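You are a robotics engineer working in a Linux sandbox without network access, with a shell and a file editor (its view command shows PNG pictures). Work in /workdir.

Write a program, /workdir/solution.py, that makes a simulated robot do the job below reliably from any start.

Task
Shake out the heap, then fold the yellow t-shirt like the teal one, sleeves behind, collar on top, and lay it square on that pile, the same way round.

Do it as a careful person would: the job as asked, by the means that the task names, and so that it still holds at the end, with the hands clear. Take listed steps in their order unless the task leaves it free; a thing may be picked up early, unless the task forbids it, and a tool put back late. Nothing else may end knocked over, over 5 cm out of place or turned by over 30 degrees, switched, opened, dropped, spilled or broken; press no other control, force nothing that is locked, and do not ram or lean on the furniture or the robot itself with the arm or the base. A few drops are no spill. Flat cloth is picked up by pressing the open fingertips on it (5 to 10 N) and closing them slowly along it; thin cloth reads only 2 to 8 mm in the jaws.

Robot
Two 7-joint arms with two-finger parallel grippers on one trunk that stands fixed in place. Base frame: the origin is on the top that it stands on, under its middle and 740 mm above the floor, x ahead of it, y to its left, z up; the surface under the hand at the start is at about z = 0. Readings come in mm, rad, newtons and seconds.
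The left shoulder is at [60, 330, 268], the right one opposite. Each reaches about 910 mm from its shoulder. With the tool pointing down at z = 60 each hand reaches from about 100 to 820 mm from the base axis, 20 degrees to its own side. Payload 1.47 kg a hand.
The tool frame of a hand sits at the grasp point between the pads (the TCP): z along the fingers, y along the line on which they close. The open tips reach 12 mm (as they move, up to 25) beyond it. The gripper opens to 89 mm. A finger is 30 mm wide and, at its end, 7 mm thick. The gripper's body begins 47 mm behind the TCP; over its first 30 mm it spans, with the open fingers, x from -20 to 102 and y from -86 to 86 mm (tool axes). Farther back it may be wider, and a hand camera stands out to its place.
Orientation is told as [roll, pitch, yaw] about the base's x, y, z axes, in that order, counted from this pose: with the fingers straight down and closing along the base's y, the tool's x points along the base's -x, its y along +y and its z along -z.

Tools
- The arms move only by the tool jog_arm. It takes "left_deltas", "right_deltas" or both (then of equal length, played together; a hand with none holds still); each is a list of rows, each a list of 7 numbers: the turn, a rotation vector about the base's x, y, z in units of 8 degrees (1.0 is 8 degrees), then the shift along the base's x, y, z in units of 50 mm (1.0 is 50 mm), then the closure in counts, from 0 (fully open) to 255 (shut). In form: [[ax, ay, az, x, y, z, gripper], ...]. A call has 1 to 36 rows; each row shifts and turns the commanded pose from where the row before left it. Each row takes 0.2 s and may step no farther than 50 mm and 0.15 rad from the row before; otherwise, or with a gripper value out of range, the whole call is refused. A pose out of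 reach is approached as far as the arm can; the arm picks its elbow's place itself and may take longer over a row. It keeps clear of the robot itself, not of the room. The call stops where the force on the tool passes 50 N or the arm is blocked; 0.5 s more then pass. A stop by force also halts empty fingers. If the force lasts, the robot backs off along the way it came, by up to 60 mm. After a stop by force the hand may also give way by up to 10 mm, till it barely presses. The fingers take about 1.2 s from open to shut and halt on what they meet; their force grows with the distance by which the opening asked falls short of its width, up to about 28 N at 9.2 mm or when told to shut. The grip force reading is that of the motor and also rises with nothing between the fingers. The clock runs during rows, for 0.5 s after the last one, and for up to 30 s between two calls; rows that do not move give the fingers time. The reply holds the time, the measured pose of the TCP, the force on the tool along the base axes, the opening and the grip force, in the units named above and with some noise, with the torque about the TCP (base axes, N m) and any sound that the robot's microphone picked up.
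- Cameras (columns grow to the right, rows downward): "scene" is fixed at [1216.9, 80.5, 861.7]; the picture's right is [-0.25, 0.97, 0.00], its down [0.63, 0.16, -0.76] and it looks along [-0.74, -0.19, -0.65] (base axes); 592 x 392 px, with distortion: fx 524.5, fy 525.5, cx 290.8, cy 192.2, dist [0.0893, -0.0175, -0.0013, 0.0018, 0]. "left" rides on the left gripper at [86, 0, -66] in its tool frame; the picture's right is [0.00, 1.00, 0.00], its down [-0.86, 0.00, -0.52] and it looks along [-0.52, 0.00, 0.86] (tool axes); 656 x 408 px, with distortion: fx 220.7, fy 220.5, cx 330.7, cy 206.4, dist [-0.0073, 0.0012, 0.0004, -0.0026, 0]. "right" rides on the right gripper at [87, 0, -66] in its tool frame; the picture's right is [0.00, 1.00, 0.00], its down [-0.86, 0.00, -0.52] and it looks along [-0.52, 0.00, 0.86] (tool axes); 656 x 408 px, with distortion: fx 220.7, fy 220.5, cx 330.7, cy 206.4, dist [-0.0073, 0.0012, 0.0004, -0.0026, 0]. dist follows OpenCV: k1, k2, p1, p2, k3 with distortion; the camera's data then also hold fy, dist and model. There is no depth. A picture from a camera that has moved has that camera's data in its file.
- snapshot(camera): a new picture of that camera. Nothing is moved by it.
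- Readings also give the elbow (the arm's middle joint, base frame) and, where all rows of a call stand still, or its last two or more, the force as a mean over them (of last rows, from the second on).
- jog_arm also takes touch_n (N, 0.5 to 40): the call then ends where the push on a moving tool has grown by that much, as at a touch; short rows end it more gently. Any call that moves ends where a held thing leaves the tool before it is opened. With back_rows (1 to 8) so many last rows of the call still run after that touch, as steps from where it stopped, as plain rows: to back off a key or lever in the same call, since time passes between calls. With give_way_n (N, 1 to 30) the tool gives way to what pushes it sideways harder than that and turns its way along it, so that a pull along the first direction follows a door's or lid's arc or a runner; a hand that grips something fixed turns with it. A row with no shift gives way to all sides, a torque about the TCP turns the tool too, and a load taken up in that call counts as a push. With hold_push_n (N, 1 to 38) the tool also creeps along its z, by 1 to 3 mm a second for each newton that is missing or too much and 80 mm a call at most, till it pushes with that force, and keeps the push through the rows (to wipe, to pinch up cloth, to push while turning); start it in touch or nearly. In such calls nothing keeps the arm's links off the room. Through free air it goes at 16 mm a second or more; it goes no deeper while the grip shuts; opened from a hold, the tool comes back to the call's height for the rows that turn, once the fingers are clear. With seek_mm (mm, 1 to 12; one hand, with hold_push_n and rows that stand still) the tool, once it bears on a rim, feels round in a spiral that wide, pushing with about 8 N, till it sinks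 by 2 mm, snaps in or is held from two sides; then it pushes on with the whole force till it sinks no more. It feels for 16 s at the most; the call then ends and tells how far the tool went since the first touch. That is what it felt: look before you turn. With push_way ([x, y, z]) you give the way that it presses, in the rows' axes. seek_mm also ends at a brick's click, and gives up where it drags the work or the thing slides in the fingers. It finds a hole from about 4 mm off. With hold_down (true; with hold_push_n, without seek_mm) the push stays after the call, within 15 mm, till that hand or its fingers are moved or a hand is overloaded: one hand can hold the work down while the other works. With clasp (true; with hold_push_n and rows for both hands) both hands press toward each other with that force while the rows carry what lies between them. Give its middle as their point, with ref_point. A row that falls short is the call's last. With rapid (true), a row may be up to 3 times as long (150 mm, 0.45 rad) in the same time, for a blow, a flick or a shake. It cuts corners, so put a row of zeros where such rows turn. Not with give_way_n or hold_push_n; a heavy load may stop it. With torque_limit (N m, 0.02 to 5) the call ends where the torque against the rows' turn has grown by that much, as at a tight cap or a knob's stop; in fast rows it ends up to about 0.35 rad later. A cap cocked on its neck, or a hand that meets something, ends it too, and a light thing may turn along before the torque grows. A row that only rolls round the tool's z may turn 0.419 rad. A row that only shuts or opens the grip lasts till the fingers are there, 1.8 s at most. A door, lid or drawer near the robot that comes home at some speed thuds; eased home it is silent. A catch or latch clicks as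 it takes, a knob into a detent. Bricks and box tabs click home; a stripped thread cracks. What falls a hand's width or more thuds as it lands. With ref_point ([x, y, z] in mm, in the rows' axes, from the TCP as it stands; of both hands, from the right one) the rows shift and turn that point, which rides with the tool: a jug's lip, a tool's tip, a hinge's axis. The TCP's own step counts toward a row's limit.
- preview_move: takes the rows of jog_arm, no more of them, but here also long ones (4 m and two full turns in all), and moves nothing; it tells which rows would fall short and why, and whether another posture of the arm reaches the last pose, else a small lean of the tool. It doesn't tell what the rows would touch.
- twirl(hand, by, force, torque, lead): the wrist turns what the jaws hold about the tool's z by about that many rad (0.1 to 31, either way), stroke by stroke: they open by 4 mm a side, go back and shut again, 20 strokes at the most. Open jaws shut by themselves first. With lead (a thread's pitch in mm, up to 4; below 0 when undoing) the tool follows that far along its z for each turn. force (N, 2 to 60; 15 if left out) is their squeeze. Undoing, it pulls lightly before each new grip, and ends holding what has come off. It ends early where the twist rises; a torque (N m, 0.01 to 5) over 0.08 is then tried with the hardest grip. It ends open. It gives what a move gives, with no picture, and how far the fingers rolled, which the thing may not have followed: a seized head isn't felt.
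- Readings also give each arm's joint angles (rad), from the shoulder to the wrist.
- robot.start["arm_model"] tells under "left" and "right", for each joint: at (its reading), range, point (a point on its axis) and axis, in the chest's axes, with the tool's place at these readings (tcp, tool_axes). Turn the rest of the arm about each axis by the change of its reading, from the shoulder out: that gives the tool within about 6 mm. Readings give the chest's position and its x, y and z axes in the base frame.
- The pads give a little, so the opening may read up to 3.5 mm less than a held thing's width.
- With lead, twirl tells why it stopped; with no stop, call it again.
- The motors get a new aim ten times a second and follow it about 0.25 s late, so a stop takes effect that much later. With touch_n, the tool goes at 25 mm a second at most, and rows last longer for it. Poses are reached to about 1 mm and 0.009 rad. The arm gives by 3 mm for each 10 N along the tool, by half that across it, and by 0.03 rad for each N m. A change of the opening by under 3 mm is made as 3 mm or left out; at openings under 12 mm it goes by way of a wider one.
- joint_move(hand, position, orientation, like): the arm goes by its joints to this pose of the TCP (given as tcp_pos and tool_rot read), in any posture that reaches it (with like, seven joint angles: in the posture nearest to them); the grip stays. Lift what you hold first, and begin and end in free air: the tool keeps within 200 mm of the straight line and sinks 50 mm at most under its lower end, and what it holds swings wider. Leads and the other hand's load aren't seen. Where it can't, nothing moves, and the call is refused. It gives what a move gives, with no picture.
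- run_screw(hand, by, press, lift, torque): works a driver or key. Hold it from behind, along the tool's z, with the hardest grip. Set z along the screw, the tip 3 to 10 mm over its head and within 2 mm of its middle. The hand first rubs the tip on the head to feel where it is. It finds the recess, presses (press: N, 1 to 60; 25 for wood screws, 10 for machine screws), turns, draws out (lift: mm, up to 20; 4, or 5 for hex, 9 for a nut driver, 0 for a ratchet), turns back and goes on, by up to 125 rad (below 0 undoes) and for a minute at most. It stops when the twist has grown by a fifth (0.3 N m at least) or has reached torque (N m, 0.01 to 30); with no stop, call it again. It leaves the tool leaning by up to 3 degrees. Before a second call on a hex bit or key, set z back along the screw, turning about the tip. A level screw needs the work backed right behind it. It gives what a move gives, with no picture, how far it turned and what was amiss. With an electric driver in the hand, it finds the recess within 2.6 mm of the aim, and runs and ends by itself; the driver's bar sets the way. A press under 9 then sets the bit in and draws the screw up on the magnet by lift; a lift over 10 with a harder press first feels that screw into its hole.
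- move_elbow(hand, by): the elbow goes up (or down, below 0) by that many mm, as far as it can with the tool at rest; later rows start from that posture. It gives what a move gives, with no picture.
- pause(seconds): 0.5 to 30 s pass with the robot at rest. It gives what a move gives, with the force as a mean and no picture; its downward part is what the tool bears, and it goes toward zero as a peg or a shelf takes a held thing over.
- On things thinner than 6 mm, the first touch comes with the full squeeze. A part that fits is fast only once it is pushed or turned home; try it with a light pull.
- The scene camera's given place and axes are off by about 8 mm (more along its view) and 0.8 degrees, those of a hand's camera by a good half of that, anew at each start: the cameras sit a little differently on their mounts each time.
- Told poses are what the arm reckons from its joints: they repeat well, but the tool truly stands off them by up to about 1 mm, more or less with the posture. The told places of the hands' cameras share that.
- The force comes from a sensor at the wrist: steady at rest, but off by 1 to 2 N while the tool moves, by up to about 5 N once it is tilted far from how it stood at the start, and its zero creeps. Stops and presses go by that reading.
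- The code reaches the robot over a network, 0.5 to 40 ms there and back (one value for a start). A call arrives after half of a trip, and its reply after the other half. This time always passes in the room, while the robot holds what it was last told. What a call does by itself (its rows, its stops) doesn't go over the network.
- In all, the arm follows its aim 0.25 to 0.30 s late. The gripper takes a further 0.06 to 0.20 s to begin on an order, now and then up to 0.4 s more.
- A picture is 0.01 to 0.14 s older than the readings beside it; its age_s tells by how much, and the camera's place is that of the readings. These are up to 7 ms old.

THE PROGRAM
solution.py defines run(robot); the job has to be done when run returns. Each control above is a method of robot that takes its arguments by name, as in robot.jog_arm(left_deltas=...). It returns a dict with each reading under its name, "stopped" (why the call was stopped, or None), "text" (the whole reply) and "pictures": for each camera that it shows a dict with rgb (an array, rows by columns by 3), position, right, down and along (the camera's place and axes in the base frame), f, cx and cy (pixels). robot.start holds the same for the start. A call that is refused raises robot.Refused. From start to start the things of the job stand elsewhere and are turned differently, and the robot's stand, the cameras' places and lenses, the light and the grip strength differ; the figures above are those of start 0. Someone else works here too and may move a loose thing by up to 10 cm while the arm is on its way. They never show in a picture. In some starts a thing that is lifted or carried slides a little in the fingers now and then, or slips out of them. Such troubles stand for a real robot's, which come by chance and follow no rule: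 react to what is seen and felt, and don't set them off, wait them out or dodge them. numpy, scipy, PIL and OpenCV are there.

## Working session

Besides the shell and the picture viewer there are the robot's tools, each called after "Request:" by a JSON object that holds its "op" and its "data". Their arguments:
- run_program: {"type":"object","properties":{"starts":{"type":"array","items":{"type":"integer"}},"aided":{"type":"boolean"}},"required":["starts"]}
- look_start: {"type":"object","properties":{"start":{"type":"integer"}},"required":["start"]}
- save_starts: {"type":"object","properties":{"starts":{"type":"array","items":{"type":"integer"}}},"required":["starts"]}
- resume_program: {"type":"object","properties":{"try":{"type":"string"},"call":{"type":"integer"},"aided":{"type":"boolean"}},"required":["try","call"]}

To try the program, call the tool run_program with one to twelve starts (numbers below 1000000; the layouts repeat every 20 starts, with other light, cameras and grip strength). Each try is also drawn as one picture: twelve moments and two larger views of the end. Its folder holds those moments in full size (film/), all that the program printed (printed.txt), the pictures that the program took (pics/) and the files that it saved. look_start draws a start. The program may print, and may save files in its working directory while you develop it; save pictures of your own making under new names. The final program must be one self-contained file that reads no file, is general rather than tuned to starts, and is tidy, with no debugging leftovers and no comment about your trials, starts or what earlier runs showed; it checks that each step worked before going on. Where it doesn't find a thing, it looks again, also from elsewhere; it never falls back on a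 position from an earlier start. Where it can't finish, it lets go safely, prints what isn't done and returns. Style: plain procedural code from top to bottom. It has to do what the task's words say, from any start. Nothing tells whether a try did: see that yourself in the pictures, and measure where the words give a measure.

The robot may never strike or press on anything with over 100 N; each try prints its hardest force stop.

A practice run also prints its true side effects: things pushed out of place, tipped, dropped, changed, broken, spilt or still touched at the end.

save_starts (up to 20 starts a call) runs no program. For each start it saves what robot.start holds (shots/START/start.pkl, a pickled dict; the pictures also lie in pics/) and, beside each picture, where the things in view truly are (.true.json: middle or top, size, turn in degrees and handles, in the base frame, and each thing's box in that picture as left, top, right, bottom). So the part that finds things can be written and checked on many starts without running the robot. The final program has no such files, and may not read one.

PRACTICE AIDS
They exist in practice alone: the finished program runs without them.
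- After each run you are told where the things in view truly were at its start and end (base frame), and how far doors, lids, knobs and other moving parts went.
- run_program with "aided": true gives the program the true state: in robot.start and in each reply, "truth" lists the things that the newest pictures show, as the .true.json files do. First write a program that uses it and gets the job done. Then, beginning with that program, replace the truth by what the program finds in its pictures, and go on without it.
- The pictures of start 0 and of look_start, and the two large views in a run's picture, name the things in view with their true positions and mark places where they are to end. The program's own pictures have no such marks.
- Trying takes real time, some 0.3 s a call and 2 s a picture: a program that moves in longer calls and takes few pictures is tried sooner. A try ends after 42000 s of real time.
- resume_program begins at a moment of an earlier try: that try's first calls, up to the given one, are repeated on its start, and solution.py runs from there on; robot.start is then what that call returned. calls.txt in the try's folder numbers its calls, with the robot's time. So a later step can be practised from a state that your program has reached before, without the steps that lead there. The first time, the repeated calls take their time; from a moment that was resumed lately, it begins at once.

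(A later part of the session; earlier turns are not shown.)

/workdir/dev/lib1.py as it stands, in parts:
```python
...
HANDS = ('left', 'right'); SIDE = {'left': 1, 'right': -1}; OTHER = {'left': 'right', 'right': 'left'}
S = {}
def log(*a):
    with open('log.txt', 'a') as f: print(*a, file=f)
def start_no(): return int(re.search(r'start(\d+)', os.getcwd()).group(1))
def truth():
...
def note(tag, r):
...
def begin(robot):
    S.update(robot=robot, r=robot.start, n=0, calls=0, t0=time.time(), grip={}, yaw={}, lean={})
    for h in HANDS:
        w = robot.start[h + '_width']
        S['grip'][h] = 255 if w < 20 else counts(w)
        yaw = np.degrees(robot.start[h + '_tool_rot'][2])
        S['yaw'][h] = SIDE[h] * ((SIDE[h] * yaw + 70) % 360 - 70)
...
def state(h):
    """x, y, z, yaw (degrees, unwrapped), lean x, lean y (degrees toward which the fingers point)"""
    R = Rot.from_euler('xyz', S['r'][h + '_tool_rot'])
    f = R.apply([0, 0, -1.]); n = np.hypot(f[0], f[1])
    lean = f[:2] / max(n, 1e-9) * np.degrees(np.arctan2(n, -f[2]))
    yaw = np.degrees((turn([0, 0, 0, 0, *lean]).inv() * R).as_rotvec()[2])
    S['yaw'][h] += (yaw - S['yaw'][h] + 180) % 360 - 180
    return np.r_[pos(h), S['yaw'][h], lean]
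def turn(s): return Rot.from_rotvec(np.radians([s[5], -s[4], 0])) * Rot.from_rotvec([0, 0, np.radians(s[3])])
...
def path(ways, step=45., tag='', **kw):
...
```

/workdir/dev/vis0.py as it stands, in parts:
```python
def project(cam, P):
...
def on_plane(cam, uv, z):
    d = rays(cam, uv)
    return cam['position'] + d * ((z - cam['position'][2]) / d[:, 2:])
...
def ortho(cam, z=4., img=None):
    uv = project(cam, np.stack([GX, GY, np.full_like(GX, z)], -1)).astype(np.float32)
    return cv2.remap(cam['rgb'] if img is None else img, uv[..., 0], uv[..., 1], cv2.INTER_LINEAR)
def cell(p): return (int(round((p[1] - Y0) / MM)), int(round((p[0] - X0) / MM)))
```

```bash
cd /workdir; cat > dev/brief.py <<'EOF'
import sys,re
# brief.py dir [tagregex]
txt=open(sys.argv[1]+'/log.txt').read()
pat=sys.argv[2] if len(sys.argv)>2 else '.'
for blk in re.split(r'\n(?=#)',txt):
    L=blk.split('\n')
    if not re.search(pat,L[0]): continue
    out=L[0].replace(' stop=None','')
    for l in L[1:]:
        l=l.strip()
        m=re.match(r'([lr]) \[(.*?)\] \[.*?\] F\[(.*?)\] w=(\S+) g=(\S+)',l)
        if m: out+=f" |{m[1]} "+','.join(str(round(float(v))) for v in m[2].split(','))+' F'+','.join(str(round(float(v))) for v in m[3].split(','))+f" w{m[4]} g{round(float(m[5]))}"
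        elif l.startswith('T ') :
            if '-t' in sys.argv: out+='\n      '+l.replace(', ',',')
        elif l: out+='\n      '+l[:230]
    print(out)
EOF
python3 dev/brief.py runs/004_start8; python3 dev/brief.py runs/004_start2 'shut|lift|drag|hand'; for d in runs/004*; do grep '^#' $d/log.txt | tail -1; done
```

```text
heap [542.78074561   2.7216112 ]
#1 [above] t=1.7 real=3 |l 543,3,161 F0,0,0 w45.2 g0 |r 300,-330,330 F0,0,1 w88.8 g0
#2 [down] t=2.9 real=17 |l 543,3,69 F0,0,0 w45.2 g0 |r 300,-330,330 F0,0,1 w88.8 g0
#3 [shut+lift] t=6.8 real=142 |l 543,3,200 F0,0,0 w4.4 g25 |r 300,-330,330 F0,0,0 w88.8 g0
#4 [lift] t=8.5 real=196 |l 600,-91,520 F1,0,-2 w4.4 g25 |r 300,-330,330 F0,0,0 w88.8 g0
#5 [shake] t=10.7 real=262 |l 599,-90,522 F0,0,-1 w4.4 g25 |r 300,-330,330 F0,0,0 w88.8 g0
#7 [drag] t=14.8 real=388 |l 200,269,148 F0,0,0 w4.0 g24 |r 400,-110,330 F0,0,0 w88.8 g0
      tail [405. 215.] [-1.   -0.09] 214.74312561756196
#9 [pinch above] t=17.2 real=469 |l 201,269,148 F0,0,0 w4.0 g25 |r 382,213,112 F0,0,0 w44.5 g0
#11 [pinch down] t=18.4 real=515 |l 201,269,148 F0,0,0 w4.0 g25 |r 382,214,31 F0,0,2 w44.5 g0
#12 [pinch shut] t=22.2 real=670 |l 201,269,148 F0,0,0 w4.0 g25 |r 381,214,28 F0,0,5 w3.2 g25
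#13 [hand over] t=24.5 real=729 |l 200,270,148 F0,0,0 w88.8 g0 |r 380,214,75 F-1,0,1 w3.2 g25
#14 [lift] t=27.4 real=807 |l 300,331,331 F0,0,0 w88.8 g0 |r 601,90,681 F-2,2,-2 w3.2 g25
#15 [shake] t=29.7 real=853 |l 300,331,331 F0,0,0 w88.8 g0 |r 600,90,680 F-3,2,-2 w3.2 g25
#17 [drag] t=34.5 real=959 |l 400,111,330 F0,0,0 w88.8 g0 |r 200,-270,230 F0,0,0 w2.9 g25
      tail [495. -91.] [-0.91 -0.41] 347.89695313411414
#19 [pinch above] t=37.0 real=1018 |l 474,-102,111 F0,0,0 w44.5 g0 |r 200,-270,230 F0,0,0 w2.9 g25
#21 [pinch down] t=39.0 real=1066 |l 473,-100,30 F0,0,1 w44.9 g0 |r 200,-270,230 F0,0,0 w2.9 g25
#22 [pinch shut] t=43.0 real=1183 |l 474,-102,30 F-1,0,6 w5.2 g18 |r 200,-270,230 F0,0,0 w2.9 g25
      gap 378.1073657045046
#23 [both up] t=46.3 real=1274 |l 558,236,427 F0,-10,0 w4.8 g16 |r 560,-233,430 F-1,10,0 w2.9 g26
      SHORT right [ 0.  7.  0.  0. -0.  1.]
#24 [stretch] t=47.6 real=1313 stop=stopped in row 4 (left hand): the force on the tool changed by as much as was asked; the commanded pose now lies on the row's line, as far along as the tool got |l 558,241,428 F0,-7,0 w4.4 g16 |r 561,-235,430 F0,7,0 w2.9 g25
      TEXT stopped in row 4 (left hand): the force on the tool changed by as much as was asked; the commanded pose now lies on the row's line, as far along as the tool got
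      SHORT left [  -1. -100.    1.   -0.   -0.    0.]
      SHORT right [  2. 103.  -0.   0.   0.   0.]
#25 [ease] t=48.4 real=1331 |l 560,234,427 F1,-4,0 w4.4 g16 |r 560,-228,430 F0,4,0 w2.9 g25
#26 [shake] t=50.6 real=1384 |l 560,234,428 F0,-4,-1 w4.4 g16 |r 560,-227,430 F0,4,0 w2.9 g25
#28 [lay] t=54.0 real=1469 |l 243,234,40 F0,-3,0 w4.4 g16 |r 242,-229,42 F0,5,1 w2.9 g25
#29 [release] t=56.7 real=1528 |l 240,235,149 F0,1,0 w49.7 g0 |r 239,-231,149 F0,1,1 w50.1 g0
#30 [survey] t=59.1 real=1539 |l 330,130,430 F0,0,0 w88.8 g0 |r 331,-129,430 F0,0,0 w88.8 g0
#33 [pinch above] t=61.8 real=1548 |l 512,154,110 F0,0,0 w49.7 g0 |r 459,-126,111 F0,0,0 w50.1 g0
#36 [pinch down] t=63.0 real=1558 |l 511,153,30 F0,0,0 w49.7 g0 |r 459,-126,30 F0,0,0 w50.1 g0
#37 [pinch shut] t=71.6 real=1718 |l 513,150,27 F0,-1,6 w4.0 g19 |r 461,-124,27 F-1,1,6 w4.0 g7
#38 [both up] t=74.7 real=1784 |l 558,113,486 F1,-1,-1 w4.0 g18 |r 559,-112,488 F-1,0,-1 w4.0 g7
#39 [stretch] t=76.5 real=1815 stop=stopped in row 6 (right hand): the force on the tool changed by as much as was asked; the commanded pose now lies on the row's line, as far along as the tool got |l 558,133,486 F0,-2,-1 w4.0 g19 |r 558,-132,488 F-1,1,0 w4.0 g7
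      TEXT stopped in row 6 (right hand): the force on the tool changed by as much as was asked; the commanded pose now lies on the row's line, as far along as the tool got
      SHORT left [ -1. -68.  -0.   0.  -0.  -0.]
      SHORT right [-0. 68. -0. -0. -0.  0.]
#40 [ease] t=77.3 real=1827 |l 561,128,486 F0,-1,-1 w4.0 g18 |r 560,-127,488 F-1,1,0 w4.0 g7
#41 [shake] t=79.6 real=1862 |l 560,128,487 F1,-1,-1 w4.0 g19 |r 560,-127,488 F-1,1,0 w4.0 g7
#43 [lay] t=83.4 real=1936 |l 200,129,40 F0,0,0 w4.0 g18 |r 201,-127,40 F0,1,0 w4.0 g7
#44 [release] t=85.5 real=1964 |l 200,128,149 F0,0,0 w50.1 g0 |r 200,-127,150 F0,1,1 w50.1 g0
#45 [survey] t=86.9 real=1968 |l 330,130,430 F0,0,0 w88.8 g0 |r 330,-130,430 F0,0,0 w88.8 g0
#3 [shut+lift] t=11.2 real=279 |l 536,6,200 F0,0,-1 w6.0 g14 |r 300,-330,330 F0,0,0 w88.7 g0
#4 [lift] t=13.6 real=338 |l 601,-90,520 F0,0,0 w5.3 g28 |r 300,-330,330 F0,0,0 w88.7 g0
#7 [drag] t=19.7 real=504 |l 199,270,150 F0,0,0 w5.3 g28 |r 400,-109,330 F0,0,0 w88.7 g0
      tail [412. 151.] [-0.98  0.18] 246.8098053157532
#12 [pinch shut] t=23.3 real=600 |l 200,270,150 F0,0,0 w5.3 g28 |r 399,-94,306 F0,0,0 w45.2 g0
      TEXT right hand out of reach, approached as far as the arm can: row 4 (row 4: the arm would meet the robot's body; short by 0.0 mm and 0.0 rad)
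      SHORT right [  0.  -0. -10.   0.  -0.  -0.]
#13 [hand over] t=24.7 real=634 |l 200,270,150 F0,0,0 w88.4 g0 |r 399,-94,306 F0,0,0 w0.0 g22
      TEXT right hand out of reach, approached as far as the arm can: row 1 (row 1: the arm would meet the robot's body; short by 38.0 mm and 0.0 rad)
      SHORT right [  0.  -0. 226.  -0.   0.   0.]
#14 [lift] t=25.5 real=640 |l 212,278,173 F0,0,0 w88.7 g0 |r 399,-94,306 F0,0,0 w0.0 g23
      TEXT right hand out of reach, approached as far as the arm can: row 1 (row 1: joint 7 at its end (1 is at the shoulder); short by 58.0 mm and 0.157 rad)
      SHORT left [ -88.  -52. -157.  -53.   -0.   -0.]
      SHORT right [-201. -184. -374.  -34.  -52.  -39.]
#17 [drag] t=29.6 real=654 |l 380,128,312 F0,0,0 w88.7 g0 |r 234,-239,251 F0,0,0 w0.0 g23
      TEXT right hand out of reach, approached as far as the arm can: row 13 (row 13: the arm would meet the robot's body; short by 9.0 mm and 0.017 rad)
      SHORT left [-20.  18. -18.   2.   0.   0.]
      SHORT right [34. 31. 21.  4.  3.  2.]
      tail [206. 360.] [ 0.12 -0.99] 602.7788981044376
#22 [pinch shut] t=35.0 real=673 |l 210,337,84 F0,0,0 w44.9 g0 |r 234,-239,251 F0,0,0 w0.0 g23
      TEXT left hand out of reach, approached as far as the arm can: row 3 (row 3: joint 2, 4 at its end (1 is at the shoulder); short by 0.0 mm and 0.0 rad)
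      gap 600.3767233995669
#37 [pinch shut] t=56.8 real=747 stop=stopped in row 9 (right hand): the arm was blocked (forearm on the robot's body); the commanded pose is now the measured one |l 354,147,197 F0,0,0 w0.0 g21 |r 330,-19,272 F0,0,0 w0.0 g15
      TEXT the right forearm leant on something, up to 59 N
      TEXT hardest press of base, trunk or arm so far: 59 N
      TEXT stops so far: 1
      TEXT stopped in row 9 (right hand): the arm was blocked (forearm on the robot's body); the commanded pose is now the measured one
      SHORT left [ -0.   0. -18.  -0.   0.  -0.]
      SHORT right [  2.  -2. -21.  -1.  -0.   1.]
#38 [both up] t=57.5 real=751 stop=stopped in row 2 (right hand): the arm was blocked (forearm on the robot's body); the commanded pose is now the measured one |l 354,147,197 F0,0,0 w0.0 g23 |r 330,-19,272 F0,0,0 w0.0 g23
      TEXT right hand out of reach, approached as far as the arm can: row 1 (row 1: the arm would meet the robot's body; short by 13.0 mm and 0.0 rad)
      TEXT the right forearm leant on something, up to 16 N
      TEXT hardest press of base, trunk or arm so far: 59 N
      TEXT stops so far: 2
      TEXT stopped in row 2 (right hand): the arm was blocked (forearm on the robot's body); the commanded pose is now the measured one
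      SHORT left [-206.   37. -293.   32.  -30.   -0.]
      SHORT right [-230.   91. -218.   -1.  -30.    0.]
#39 [stretch] t=58.9 real=755 stop=stopped in row 5 (right hand): the arm was blocked (arm near the robot's body); the commanded pose is now the measured one |l 353,162,197 F0,0,0 w0.0 g23 |r 331,-33,273 F0,0,0 w0.0 g22
      TEXT hardest press of base, trunk or arm so far: 59 N
      TEXT stops so far: 3
      TEXT stopped in row 5 (right hand): the arm was blocked (arm near the robot's body); the commanded pose is now the measured one
      SHORT left [  11. -103.   -0.    0.   -0.   -0.]
      SHORT right [-11. 103.   0.   0.  -0.  -0.]
#45 [survey] t=93.1 real=2132 stop=None
#45 [survey] t=87.4 real=2131 stop=None
#45 [survey] t=90.8 real=2017 stop=None
#45 [survey] t=77.9 real=1765 stop=None
#45 [survey] t=74.3 real=1546 stop=None
#45 [survey] t=78.0 real=1202 stop=None
#45 [survey] t=66.9 real=783 stop=None
#45 [survey] t=84.3 real=2087 stop=None
#45 [survey] t=74.5 real=856 stop=None
#45 [survey] t=65.7 real=1571 stop=None
#45 [survey] t=68.8 real=993 stop=None
#45 [survey] t=86.9 real=1968 stop=None
```

View /workdir/runs/004_start8/film.png

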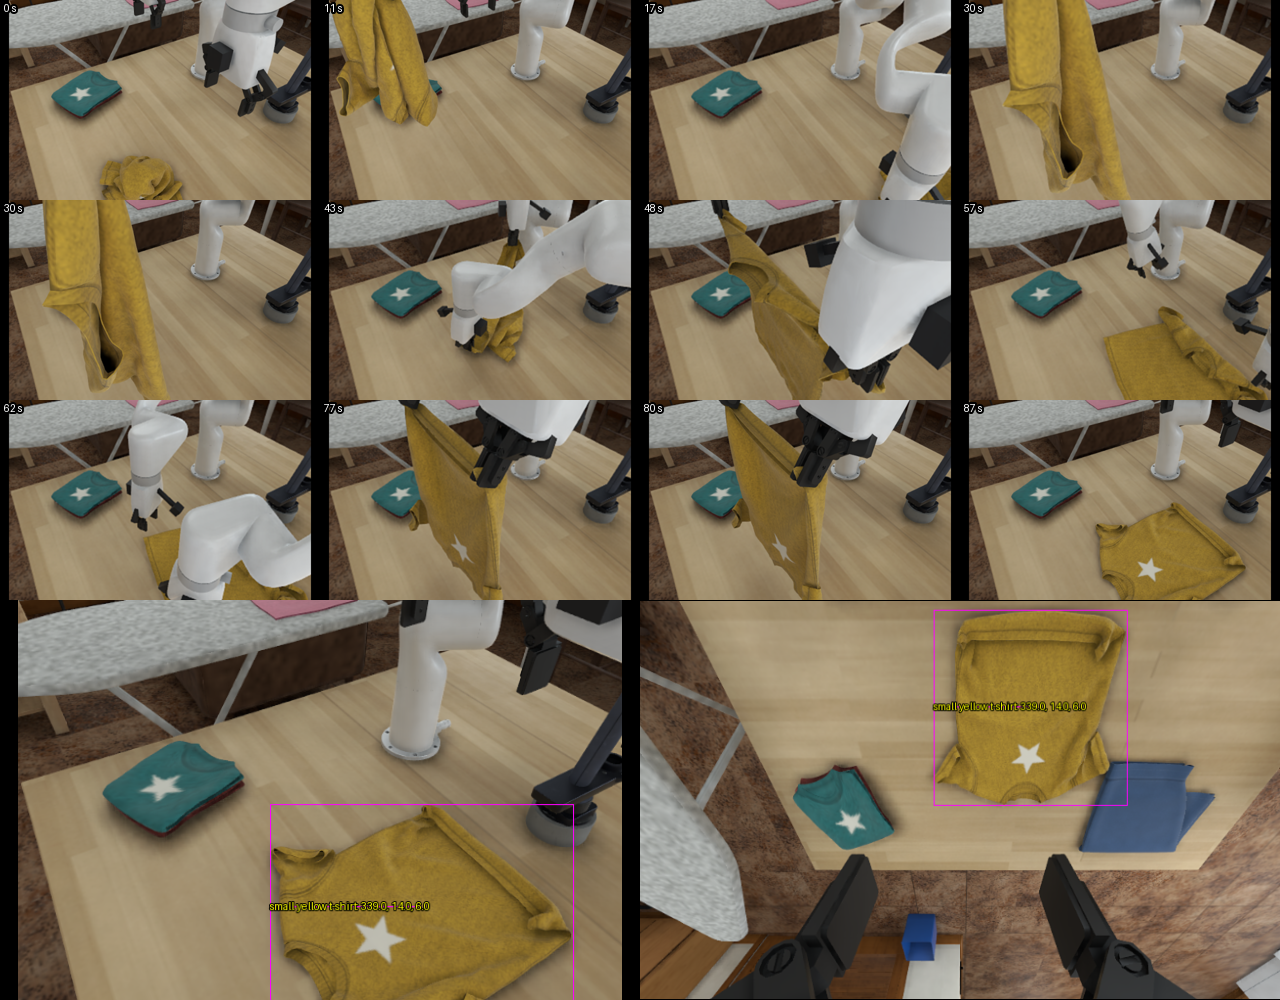

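```bash
cd /workdir; cat > dev/ld.py <<'EOF'
import pickle, glob, numpy as np, cv2, sys, re
from scipy import ndimage
def load(f):
    d = pickle.load(open(f, 'rb')); 
    if d['rgb'].ndim < 3: d['rgb'] = cv2.imdecode(d['rgb'], cv2.IMREAD_UNCHANGED)
    return d
def ytruth(c):
    for t in c.get('truth') or []:
        if 'yellow' in t['name']: return t
def runs(tag): return sorted(glob.glob(f'/workdir/runs/{tag}_*'), key=lambda d: int(re.search(r'start(\d+)', d)[1]))
def grid(ims, n, out, scale=1.):
    h = max(i.shape[0] for i in ims); w = max(i.shape[1] for i in ims)
    ims = [np.pad(i, ((0, h - i.shape[0] + 2), (0, w - i.shape[1] + 2), (0, 0))) for i in ims]
    ims += [np.zeros_like(ims[0])] * (-len(ims) % n)
    m = np.vstack([np.hstack(ims[i:i + n]) for i in range(0, len(ims), n)])
    if scale != 1: m = cv2.resize(m, None, fx=scale, fy=scale, interpolation=cv2.INTER_AREA if scale < 1 else cv2.INTER_CUBIC)
    cv2.imwrite(out, m[..., ::-1])
def label(im, s, y=14):
    im = np.ascontiguousarray(im); cv2.putText(im, s, (3, y), 0, .45, (0, 0, 0), 3); cv2.putText(im, s, (3, y), 0, .45, (255, 255, 255), 1); return im
EOF
python3 - <<'EOF'
exec(open('dev/ld.py').read()); exec(open('dev/vis0.py').read())
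ims=[]
for d in runs('004'):
    fs=sorted(glob.glob(d+'/*_tail_*.pkl'))+sorted(glob.glob(d+'/*_diag_right.pkl'))+sorted(glob.glob(d+'/*_flat_right.pkl'))
    for f in fs:
        c=load(f); o=ortho(c,6).copy(); t=ytruth(c)
        if t:
            for k,q in enumerate(t['own_corners']+[t['neck']]):
                w=on_plane(c,project(c,np.array([q])),6)[0]
                cv2.circle(o,cell(w),4,[(255,0,0),(255,0,0),(0,0,255),(0,0,255),(0,255,0)][k],-1)
        ims.append(label(o[20:320,140:500],d.split('start')[1]+' '+f.split('/')[-1][5:-4]))
grid(ims,8,'tmp/m0.png',.68)
EOF
grep -h TEXT runs/004*/log.txt | sed 's/[0-9.]\+/N/g' | cut -c1-150 | sort | uniq -c | sort -rn | head -30
```

```text
     67     TEXT right hand out of reach, approached as far as the arm can: row N (row N: the arm would meet the robot's body; short by N mm and N rad)
     37     TEXT right hand out of reach, approached as far as the arm can: row N (row N: joint N at its end (N is at the shoulder); short by N mm and N rad)
     16     TEXT stops so far: N
     16     TEXT hardest press of base, trunk or arm so far: N N
     11     TEXT left hand out of reach, approached as far as the arm can: row N (row N: joint N, N at its end (N is at the shoulder); short by N mm and N rad
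     10     TEXT right hand out of reach, approached as far as the arm can: row N (row N: joint N, N at its end (N is at the shoulder); short by N mm and N ra
      6     TEXT left hand out of reach, approached as far as the arm can: row N (row N: the arm would meet the robot's body; short by N mm and N rad)
      5     TEXT the right forearm leant on something, up to N N
      5     TEXT stopped in row N (right hand): the force on the tool changed by as much as was asked; the commanded pose now lies on the row's line, as far a
      4     TEXT stopped in row N (left hand): the force on the tool changed by as much as was asked; the commanded pose now lies on the row's line, as far al
      3     TEXT stopped in row N (right hand): the arm was blocked (forearm on the robot's body); the commanded pose is now the measured one
      2     TEXT stopped in row N (right hand): the arm was blocked (arm near the robot's body); the commanded pose is now the measured one
      2     TEXT left hand out of reach, approached as far as the arm can: row N (row N: joint N at its end (N is at the shoulder); short by N mm and N rad)
      1     TEXT stopped in row N (right hand): the held thing left the tool; the commanded pose is now the measured one
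      1     TEXT stopped in row N (right hand): the arm was blocked; the commanded pose is now the measured one
```

View /workdir/tmp/m0.png

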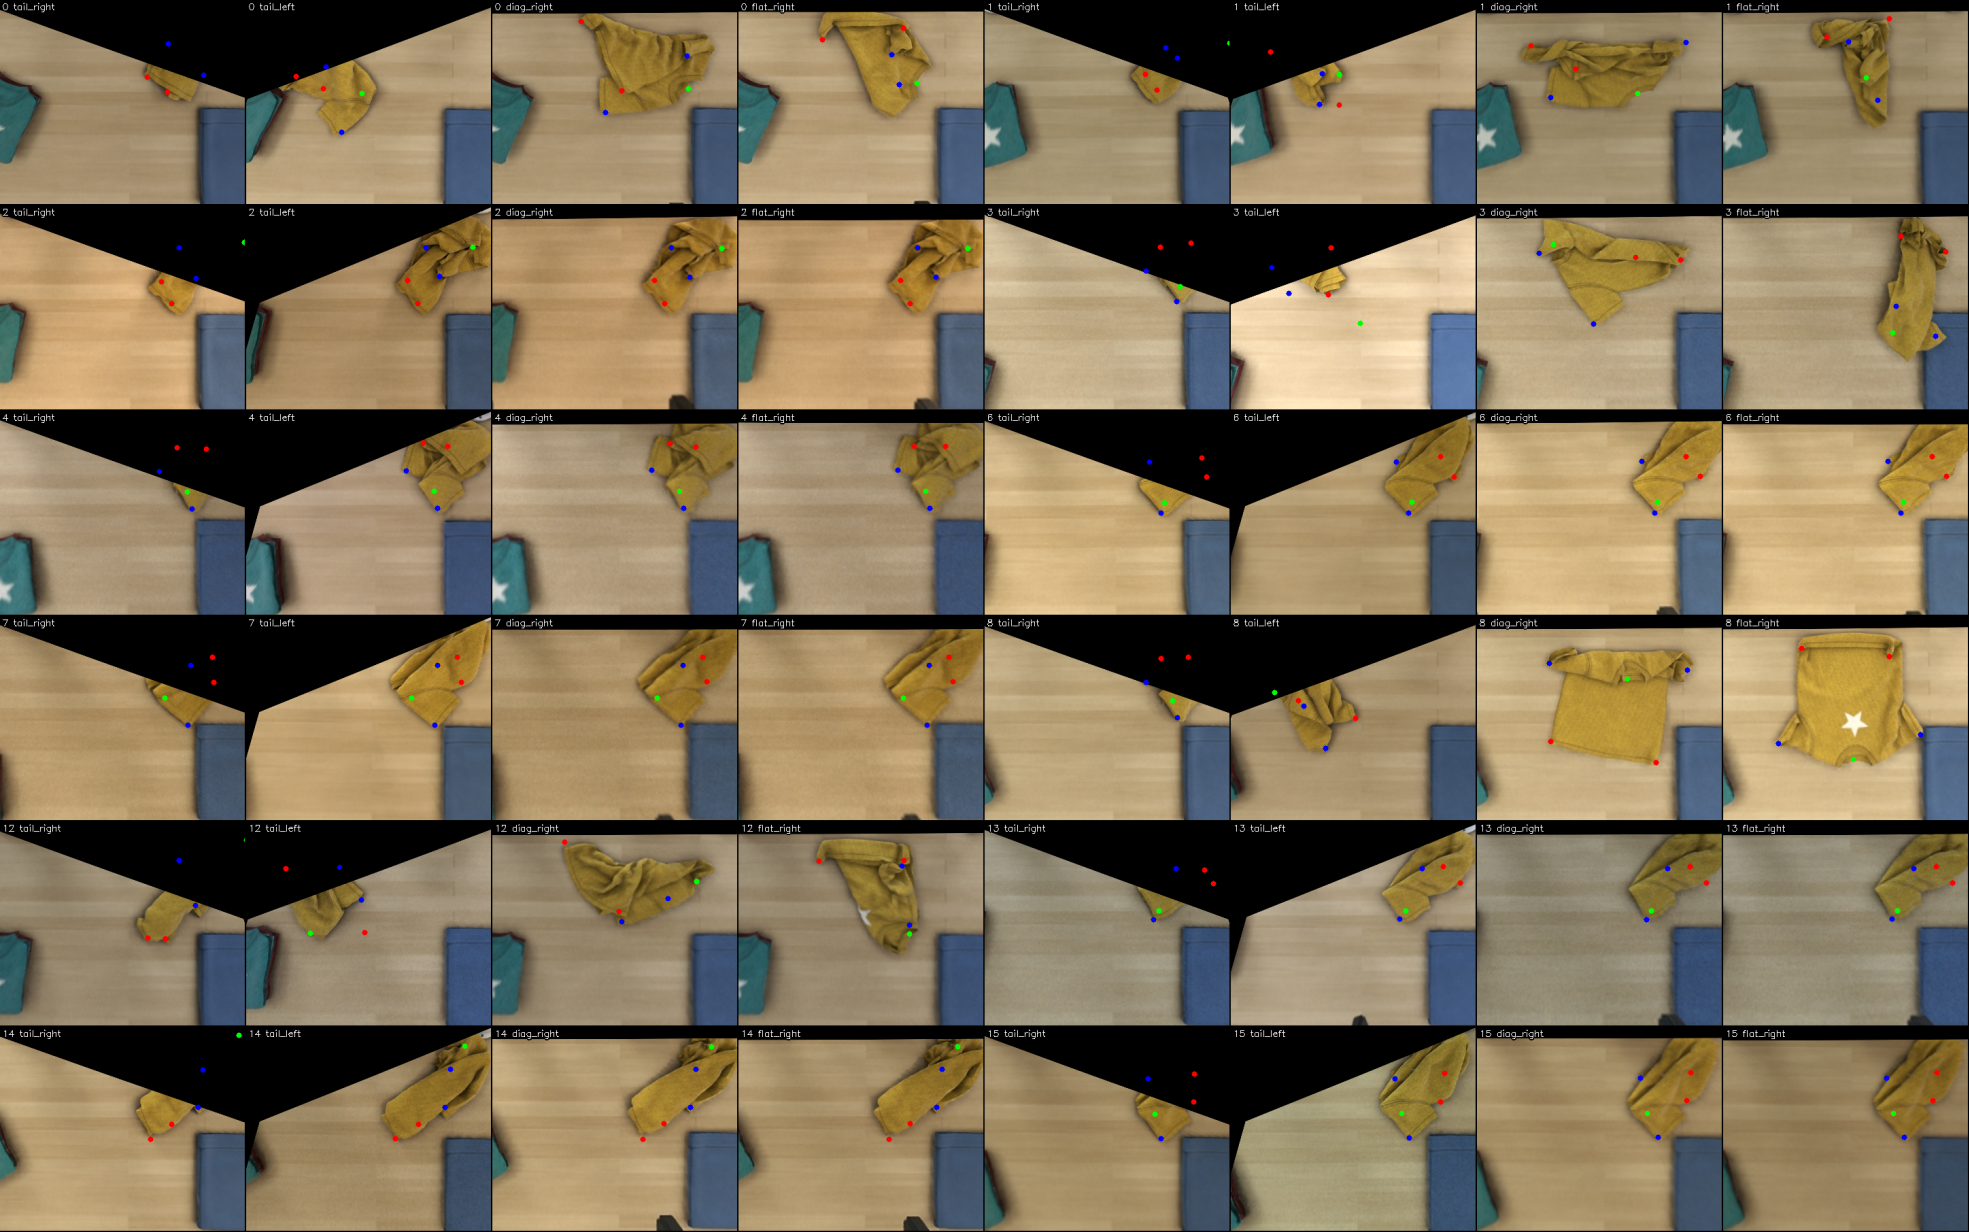

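```bash
cd /workdir; python3 - <<'EOF'
exec(open('dev/ld.py').read()); exec(open('dev/vis0.py').read().replace('MM = 2.','MM = 1.'))
ims=[]
for f in sorted(glob.glob('runs/004_start8/*_diag_left.pkl'))+sorted(glob.glob('runs/004_start8/*_flat_left.pkl'))+sorted(glob.glob('runs/004_start0/*_diag_left.pkl'))+sorted(glob.glob('runs/004_start1/*_diag_left.pkl'))+sorted(glob.glob('runs/004_start3/*_diag_left.pkl'))+sorted(glob.glob('runs/004_start12/*_diag_left.pkl')):
    c=load(f); o=ortho(c,6).copy(); t=ytruth(c); print(t)
    for k,q in enumerate(t['own_corners']+[t['neck']]):
        w=on_plane(c,project(c,np.array([q])),6)[0]
        cv2.circle(o,cell(w),3,[(255,0,0),(255,0,0),(0,0,255),(0,0,255),(0,255,0)][k],-1)
    ims.append(o[60:560,340:940])
grid(ims,3,'tmp/m0.png')
for s in [2,4,6,8,0,3]:
    for f in sorted(glob.glob(f'runs/004_start{s}/*.pkl'))[:3]:
        r=load(f)['read']; print(s,f.split('/')[-1],r['right_tcp_pos'],r['right_joint angles'],r['right_elbow'])
EOF
```

```text
{'name': 'small yellow t-shirt', 'centre': [308.0, 53.0, 8.0], 'corners': [[529.0, 166.0, 6.0], [206.0, 253.0, 12.0], [204.0, -140.0, 6.0], [470.0, -145.0, 2.0]], 'top_z': 38.0, 'own_corners': [[529.0, 166.0, 6.0], [470.0, -145.0, 2.0], [239.0, -148.0, 15.0], [259.0, 261.0, 3.0]], 'lies_open': 0.7, 'neck': [283.0, 79.0, 12.0]}
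{'name': 'small yellow t-shirt', 'centre': [339.0, 14.0, 6.0], 'corners': [[442.0, 228.0, 2.0], [175.0, 164.0, 11.0], [160.0, -128.0, 15.0], [467.0, -203.0, 4.0]], 'top_z': 36.0, 'own_corners': [[218.0, 124.0, 15.0], [197.0, -130.0, 28.0], [471.0, -197.0, 12.0], [443.0, 212.0, 17.0]], 'lies_open': 0.8, 'neck': [522.0, 24.0, 2.0]}
{'name': 'small yellow t-shirt', 'centre': [275.0, 87.0, 10.0], 'corners': [[407.0, 183.0, 3.0], [229.0, 276.0, 12.0], [137.0, -82.0, 1.0], [429.0, -43.0, 9.0]], 'top_z': 42.0, 'own_corners': [[367.0, 21.0, 5.0], [163.0, -100.0, 15.0], [432.0, -28.0, 3.0], [264.0, 199.0, 25.0]], 'lies_open': 0.47, 'neck': [359.0, 213.0, 10.0]}
{'name': 'small yellow t-shirt', 'centre': [270.0, 3.0, 12.0], 'corners': [[380.0, -154.0, 8.0], [360.0, 167.0, 2.0], [212.0, 254.0, 6.0], [222.0, -207.0, 7.0]], 'top_z': 46.0, 'own_corners': [[234.0, -202.0, 1.0], [300.0, -71.0, 16.0], [223.0, 256.0, 3.0], [385.0, -144.0, 10.0]], 'lies_open': 0.46, 'neck': [375.0, 113.0, 2.0]}
{'name': 'small yellow t-shirt', 'centre': [257.0, 25.0, 12.0], 'corners': [[444.0, 10.0, 8.0], [228.0, 258.0, 14.0], [148.0, -157.0, 2.0], [249.0, -178.0, 3.0]], 'top_z': 43.0, 'own_corners': [[261.0, 241.0, 2.0], [253.0, 107.0, 2.0], [240.0, -178.0, 7.0], [448.0, -18.0, 4.0]], 'lies_open': 0.46, 'neck': [213.0, -135.0, 2.0]}
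{'name': 'small yellow t-shirt', 'centre': [263.0, 71.0, 12.0], 'corners': [[302.0, 227.0, 5.0], [228.0, 272.0, 19.0], [162.0, -147.0, 12.0], [291.0, -111.0, 2.0]], 'top_z': 52.0, 'own_corners': [[162.0, -147.0, 12.0], [365.0, 13.0, 6.0], [327.0, 159.0, 1.0], [394.0, 21.0, 5.0]], 'lies_open': 0.4, 'neck': [277.0, 241.0, 6.0]}
2 s001_hang_scene.pkl [300.3, -330.3, 330.2] [-2.377, -1.806, 0.337, 2.187, 0.744, 2.655, 2.944] [285.9, -137.0, 248.1]
2 s002_tail_right.pkl [400.0, -108.6, 329.9] [-1.873, -1.726, 0.485, 1.829, 1.408, 2.667, 2.923] [172.0, -53.8, 269.1]
2 s003_pre_right.pkl [399.1, -94.0, 316.4] [-1.862, -1.773, 0.476, 1.848, 1.464, 2.681, 3.058] [168.2, -53.1, 254.9]
4 s001_hang_scene.pkl [299.8, -329.9, 329.7] [-2.368, -1.801, 0.342, 2.192, 0.747, 2.651, 2.946] [285.1, -134.9, 249.0]
4 s002_tail_right.pkl [399.4, -110.9, 330.0] [-1.873, -1.73, 0.482, 1.847, 1.408, 2.663, 2.918] [171.2, -53.9, 267.0]
4 s003_pre_right.pkl [397.9, -91.3, 316.6] [-1.869, -1.785, 0.459, 1.861, 1.487, 2.693, 3.063] [169.0, -54.1, 252.1]
6 s001_hang_scene.pkl [300.0, -330.3, 330.4] [-2.372, -1.803, 0.337, 2.192, 0.747, 2.651, 2.944] [285.1, -136.2, 249.1]
6 s002_tail_right.pkl [399.7, -109.5, 330.3] [-1.873, -1.733, 0.476, 1.838, 1.408, 2.663, 2.922] [170.9, -53.9, 266.8]
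6 s003_pre_right.pkl [398.5, -93.7, 317.2] [-1.874, -1.787, 0.456, 1.859, 1.48, 2.691, 3.06] [171.1, -53.8, 250.8]
8 s001_hang_scene.pkl [300.3, -329.9, 330.1] [0.649, -0.916, -0.382, 2.396, -0.295, 1.627, -1.173] [-89.8, -468.0, 484.9]
8 s002_tail_right.pkl [400.4, -110.5, 329.7] [1.21, -0.304, -0.545, 2.012, -0.155, 1.391, -2.082] [70.0, -382.1, 560.9]
8 s003_pre_right.pkl [381.9, 212.7, 111.9] [1.337, 0.705, -0.412, 1.435, 0.297, 1.068, -0.796] [133.0, -114.9, 460.0]
0 s001_hang_scene.pkl [299.8, -329.9, 330.0] [0.494, -0.885, -0.297, 2.409, -0.227, 1.592, -1.267] [-103.9, -435.9, 493.2]
0 s002_tail_right.pkl [400.2, -110.5, 329.8] [0.981, -0.276, -0.353, 2.016, -0.096, 1.381, -2.133] [57.2, -367.1, 563.2]
0 s003_pre_right.pkl [318.2, 92.8, 109.9] [1.147, 0.241, -0.127, 2.103, 0.038, 0.799, -2.166] [115.9, -222.9, 540.0]
3 s001_hang_scene.pkl [299.9, -329.9, 329.7] [0.588, -0.904, -0.351, 2.402, -0.267, 1.611, -1.218] [-96.1, -456.0, 488.0]
3 s002_tail_right.pkl [399.2, -109.9, 329.7] [1.103, -0.291, -0.454, 2.018, -0.126, 1.384, -2.103] [63.1, -375.1, 562.0]
3 s003_pre_right.pkl [357.7, 215.1, 111.6] [1.264, 0.641, -0.253, 1.503, 0.176, 1.021, -2.257] [138.1, -127.9, 472.8]
```

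View /workdir/tmp/m0.png

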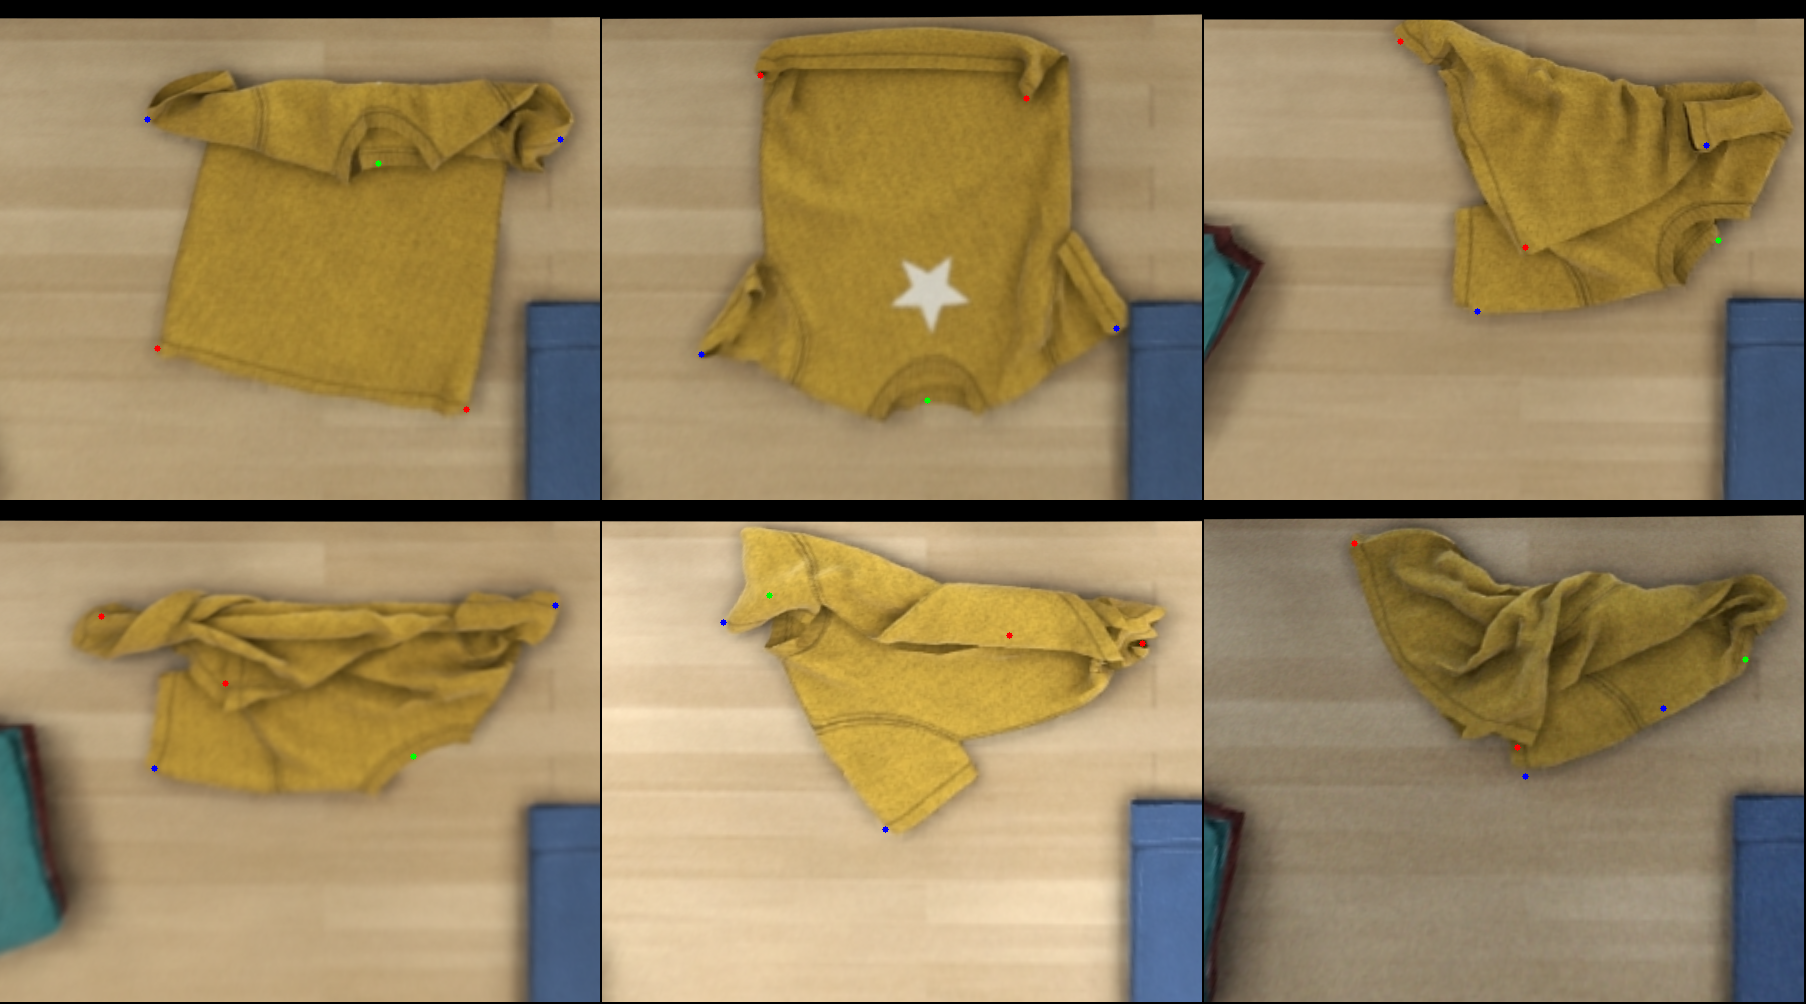

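```bash
cd /workdir; python3 - <<'EOF'
import pickle,sys,numpy as np
sys.path.insert(0,'dev'); from kin import *
for i in range(20):
    s=pickle.load(open(f'shots/{i}/start.pkl','rb')); print(i,np.round(s['left_joint angles'],1),np.round(s['right_joint angles'],1))
print(ik('left',np.array([290,130,450.]),E(),[.7,-.4,0,1.6,0,1.5,-2.4]))
print(ik('right',np.array([290,-130,450.]),E(),[.7,-.4,0,1.6,0,1.5,-2.4]))
EOF
cat > dev/e3.py <<'EOF'
def preview(ways, tag):
    hands = [h for h in HANDS if any(h in w for w in ways)]
    cur = {h: state(h) for h in hands}; rows = {h: [] for h in hands}
    for w in ways:
        for k in range(3):
            for h in hands:
                g = np.array(w.get(h, cur[h]), float); s1 = cur[h] + (g - cur[h]) / (3 - k)
                rows[h].append([float(v) for v in (*(np.degrees((turn(s1) * turn(cur[h]).inv()).as_rotvec()) / 8), *((s1 - cur[h])[:3] / 50), 140)]); cur[h] = s1
    r = S['robot'].preview_move(**{h + '_deltas': rows[h] for h in hands})
    log('PREVIEW', tag, r['text'] if isinstance(r, dict) else r)
def run(robot):
    begin(robot)
    for h in HANDS:
        S['r'] = r = robot.joint_move(hand=h, position=[290, 130 * SIDE[h], 450], orientation=[0, 0, 0], like=[.72, -.3, 0, 1.75, 0, 1.65, -2.42]); note('home', r); log(r[h + '_joint angles'], r[h + '_elbow'])
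    for ya, yb in ((0, 0), (180, -180), (0, -180), (180, 0)):
        preview([{'left': [620, 187, 130, ya, 0, 0], 'right': [290, -130, 300, yb, 0, 0]}, {'right': [290, 270, 130, yb, 0, 0]}, {'left': [620, 187, 22, ya, 0, 0], 'right': [290, 270, 22, yb, 0, 0]},
             {'left': [620, 124, 70, ya, 0, 10], 'right': [290, 124, 140, yb, 0, 10]}, {'left': [620, 61, 30, ya, 0, 35], 'right': [290, -22, 30, yb, 0, 35]}], f'side fold 1 {ya} {yb}')
    for ya, yb in ((180, -180), (180, 0)):
        preview([{'left': [290, 270, 130, ya, 0, 0], 'right': [620, 187, 130, yb, 10, 10]}, {'left': [290, 270, 22, ya, 0, 0], 'right': [620, 187, 22, yb, 10, 10]},
             {'right': [620, 124, 70, yb, 0, 10], 'left': [290, 124, 140, ya, 0, 10]}, {'right': [620, 61, 30, yb, 0, 35], 'left': [290, -22, 30, ya, 0, 35]}], f'side fold 2 {ya} {yb}')
    for ya, le in ((90, 0), (90, 15), (270, 0), (270, 12)):
        preview([{'left': [620, 200, 230, ya, 0, 0], 'right': [620, -140, 230, -ya, 0, 0]}, {'left': [620, 95, 22, ya, 0, -le], 'right': [620, -35, 22, -ya, 0, le]}, {'left': [420, 95, 200, ya, 0, -le], 'right': [420, -35, 200, -ya, 0, le]}, {'left': [220, 95, 40, ya, 20, -le], 'right': [220, -35, 40, -ya, 20, le]}], f'hem fold {ya} {le}')
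    preview([{'left': [600, 170, 22, 90, 0, 0], 'right': [600, -110, 22, -90, 0, 0]}, {'left': [160, 170, 480, 90, 0, 0], 'right': [160, -110, 480, -90, 0, 0]}, {'left': [400, 170, 200, 90, 0, 0], 'right': [400, -110, 200, -90, 0, 0]}, {'left': [650, 170, 30, 90, -15, 0], 'right': [650, -110, 30, -90, -15, 0]}], 'lay away')
    preview([{'left': [600, 170, 22, 90, 0, 0], 'right': [600, -110, 22, -90, 0, 0]}, {'left': [560, -200, 470, 0, 20, -30], 'right': [280, -200, 470, -180, 0, 0]}, {'left': [560, 0, 200, 0, 0, 0], 'right': [280, 0, 200, -180, 0, 0]}, {'left': [560, 210, 30, 20, 0, 0], 'right': [280, 210, 30, -180, 0, 0]}], 'lay sideways')
    for x, le in ((340, 0), (340, 20), (340, 35), (340, 50), (420, 50), (420, 70)):
        for yw in (-90, -270):
            preview([{'right': [x + 220, -330, 300, yw, 0, 0]}, {'right': [x, -330, 60, yw, le, 0]}], f'pile {x} {le} {yw}')
EOF
cat dev/lib1.py dev/vis0.py dev/e3.py > solution.py
```

```text
0 [ 0.5  0.   0.1  1.9 -0.   1.2 -2.5] [ 1.  -0.8 -0.7  2.3 -0.5  1.6 -2.6]
1 [ 0.5  0.   0.1  1.9 -0.   1.2 -2.5] [ 1.3 -1.  -0.7  2.2 -0.5  1.8 -2.4]
2 [ 0.6 -0.2  0.1  2.   0.   1.4 -2.5] [-1.1 -0.5  0.7  2.3  0.3  1.2  2.6]
3 [ 0.2  0.3  0.5  1.6 -0.2  1.3 -2.5] [ 1.2 -0.8 -0.9  2.3 -0.6  1.4 -2.6]
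4 [ 0.7 -0.2 -0.   2.  -0.   1.4 -2.5] [-1.3 -0.3  1.   2.1  0.3  1.3  2.8]
5 [ 0.2  0.2  0.4  1.5 -0.1  1.5 -2.5] [-1.1 -0.4  0.7  2.3  0.3  1.2  2.6]
6 [ 0.7 -0.2 -0.   2.1  0.   1.2 -2.4] [-1.1 -0.2  0.8  2.   0.2  1.3  2.8]
7 [ 0.3  0.3  0.4  1.5 -0.1  1.4 -2.5] [-1.  -0.2  0.7  1.9  0.1  1.3  2.8]
8 [ 0.7 -0.2 -0.   2.  -0.   1.4 -2.5] [ 1.3 -0.8 -0.7  2.2 -0.5  1.6 -2.4]
9 [ 0.1  0.3  0.6  1.6 -0.2  1.3 -2.5] [ 1.1 -0.7 -0.8  2.3 -0.5  1.4 -2.6]
10 [ 0.5  0.1  0.2  1.6 -0.   1.4 -2.4] [-1.6 -1.2  1.   2.2  0.9  1.8  2.3]
11 [ 0.5  0.1  0.2  1.8 -0.   1.2 -2.4] [-1.1 -0.5  0.9  2.1  0.3  1.4  2.8]
12 [ 0.5  0.1  0.2  1.6 -0.   1.4 -2.4] [ 1.2 -0.9 -0.7  2.2 -0.5  1.7 -2.4]
13 [ 0.4  0.1  0.2  1.9 -0.   1.1 -2.5] [-1.  -0.6  0.6  2.2  0.4  1.5  2.6]
14 [ 0.4  0.   0.1  1.7 -0.   1.4 -2.6] [-1.2 -0.5  0.9  2.2  0.4  1.3  2.7]
15 [ 0.7 -0.1  0.   2.   0.   1.3 -2.4] [-1.  -0.5  0.7  2.2  0.3  1.3  2.6]
16 [ 0.7 -0.2 -0.   2.  -0.   1.3 -2.5] [-1.  -0.5  0.7  2.2  0.4  1.4  2.8]
17 [ 0.5  0.   0.1  1.9 -0.   1.2 -2.5] [ 1.4 -1.  -0.8  2.1 -0.7  1.8 -2.4]
18 [ 0.2  0.1  0.3  1.9 -0.   1.2 -2.6] [-1.1 -0.5  0.6  2.1  0.3  1.5  2.6]
19 [ 0.4  0.1  0.3  1.8 -0.   1.2 -2.5] [ 1.2 -0.6 -0.9  2.2 -0.5  1.4 -2.7]
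(array([ 7.11292102e-01, -4.87472196e-01,  2.78688222e-03,  1.85427816e+00,
        1.32709332e-03,  1.77485332e+00, -2.42748875e+00]), np.float64(0.0002913519623866073), np.float64(3.771868577783564e-06))
(array([ 7.11350561e-01, -4.87684133e-01,  2.99086408e-03,  1.85436842e+00,
        1.36018071e-03,  1.77475160e+00, -2.42742336e+00]), np.float64(0.0002759976144680745), np.float64(2.5969124215749267e-06))
```

Request:
{"op": "run_program", "data": {"starts": [2]}}

```text
start 2: the program ran to its end; ended at 8 s after 26 calls; force stops 0; side effects: none; picture: runs/005_start2/film.png
truly, at the start (base frame, mm): small yellow t-shirt middle [550.0, 3.0, 35.0], its own corners (two of the hem, then the upper outer ends) [[557.0, 47.0, 1.0], [577.0, -3.0, 2.0], [559.0, -113.0, 1.0], [492.0, 43.0, 1.0]], the middle of its top edge [549.0, -27.0, 56.0], 18% lying open; folded small teal t-shirt middle [487.0, -392.0, 31.0], turned 82.0 degrees; folded small red t-shirt middle [477.0, -388.0, 10.0], turned 80.0 degrees
truly, at the end (base frame, mm): small yellow t-shirt middle [550.0, 3.0, 35.0], its own corners (two of the hem, then the upper outer ends) [[557.0, 47.0, 1.0], [577.0, -3.0, 2.0], [559.0, -113.0, 1.0], [492.0, 43.0, 1.0]], the middle of its top edge [549.0, -27.0, 56.0], 18% lying open
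```

```bash
cd /workdir; cat runs/005*/log.txt | cut -c1-700
```

```text
#1 [home] t=1.4 real=2 stop=None
    l [289.8, 129.8, 449.9] [ 0. -0.  0.] F[0.1, 0.0, -0.1] w=88.7 g=0.1
    r [420.1, -419.2, 244.9] [0. 0. 0.] F[0.0, -0.1, 0.0] w=88.7 g=0.1
[0.859, -0.492, -0.089, 1.855, -0.045, 1.775, -2.37] [3.0, 402.8, 551.0]
#2 [home] t=7.7 real=11 stop=None
    l [290.2, 129.6, 449.8] [ 0. -0.  0.] F[-0.3, -0.1, 0.0] w=88.7 g=0.1
    r [290.0, -130.1, 449.8] [ 0. -0. -0.] F[0.2, 0.2, 0.1] w=88.7 g=0.1
[0.857, -0.494, -0.089, 1.857, -0.044, 1.773, -2.37] [2.8, -403.0, 550.9]
PREVIEW side fold 1 0 0 every row is in reach
PREVIEW side fold 1 180 -180 every row is in reach
PREVIEW side fold 1 0 -180 every row is in reach
PREVIEW side fold 1 180 0 every row is in reach
PREVIEW side fold 2 180 -180 every row is in reach
PREVIEW side fold 2 180 0 every row is in reach
PREVIEW hem fold 90 0 every row is in reach
PREVIEW hem fold 90 15 every row is in reach
PREVIEW hem fold 270 0 every row is in reach
PREVIEW hem fold 270 12 left hand would fall short: row 12 (row 12: the arm would meet the robot's body; short by 20.0 mm and 0.035 rad; another posture of the arm reaches the last pose)
PREVIEW lay away every row is in reach
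PREVIEW lay sideways every row is in reach
PREVIEW pile 340 0 -90 every row is in reach
PREVIEW pile 340 0 -270 every row is in reach
PREVIEW pile 340 20 -90 every row is in reach
PREVIEW pile 340 20 -270 every row is in reach
PREVIEW pile 340 35 -90 every row is in reach
PREVIEW pile 340 35 -270 every row is in reach
PREVIEW pile 340 50 -90 right hand would fall short: row 6 (row 6: the arm would meet the robot's body; short by 26.0 mm and 0.07 rad; no clear posture reaches the last pose from here; it does with the tool turned by [0.0, 0.262, 0.0] rad about the base axes)
PREVIEW pile 340 50 -270 right hand would fall short: row 6 (row 6: the arm would meet the robot's body; short by 27.0 mm and 0.07 rad; no clear posture reaches the last pose from here; it does with the tool turned by [-0.175, 0.0, -0.209] rad about the base axes)
PREVIEW pile 420 50 -90 every row is in reach
PREVIEW pile 420 50 -270 every row is in reach
PREVIEW pile 420 70 -90 right hand would fall short: row 6 (row 6: joint 6 at its end (1 is at the shoulder); short by 27.0 mm and 0.105 rad; another posture of the arm reaches the last pose)
PREVIEW pile 420 70 -270 right hand would fall short: row 6 (row 6: joint 6 at its end (1 is at the shoulder); short by 28.0 mm and 0.105 rad; another posture of the arm reaches the last pose)
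```

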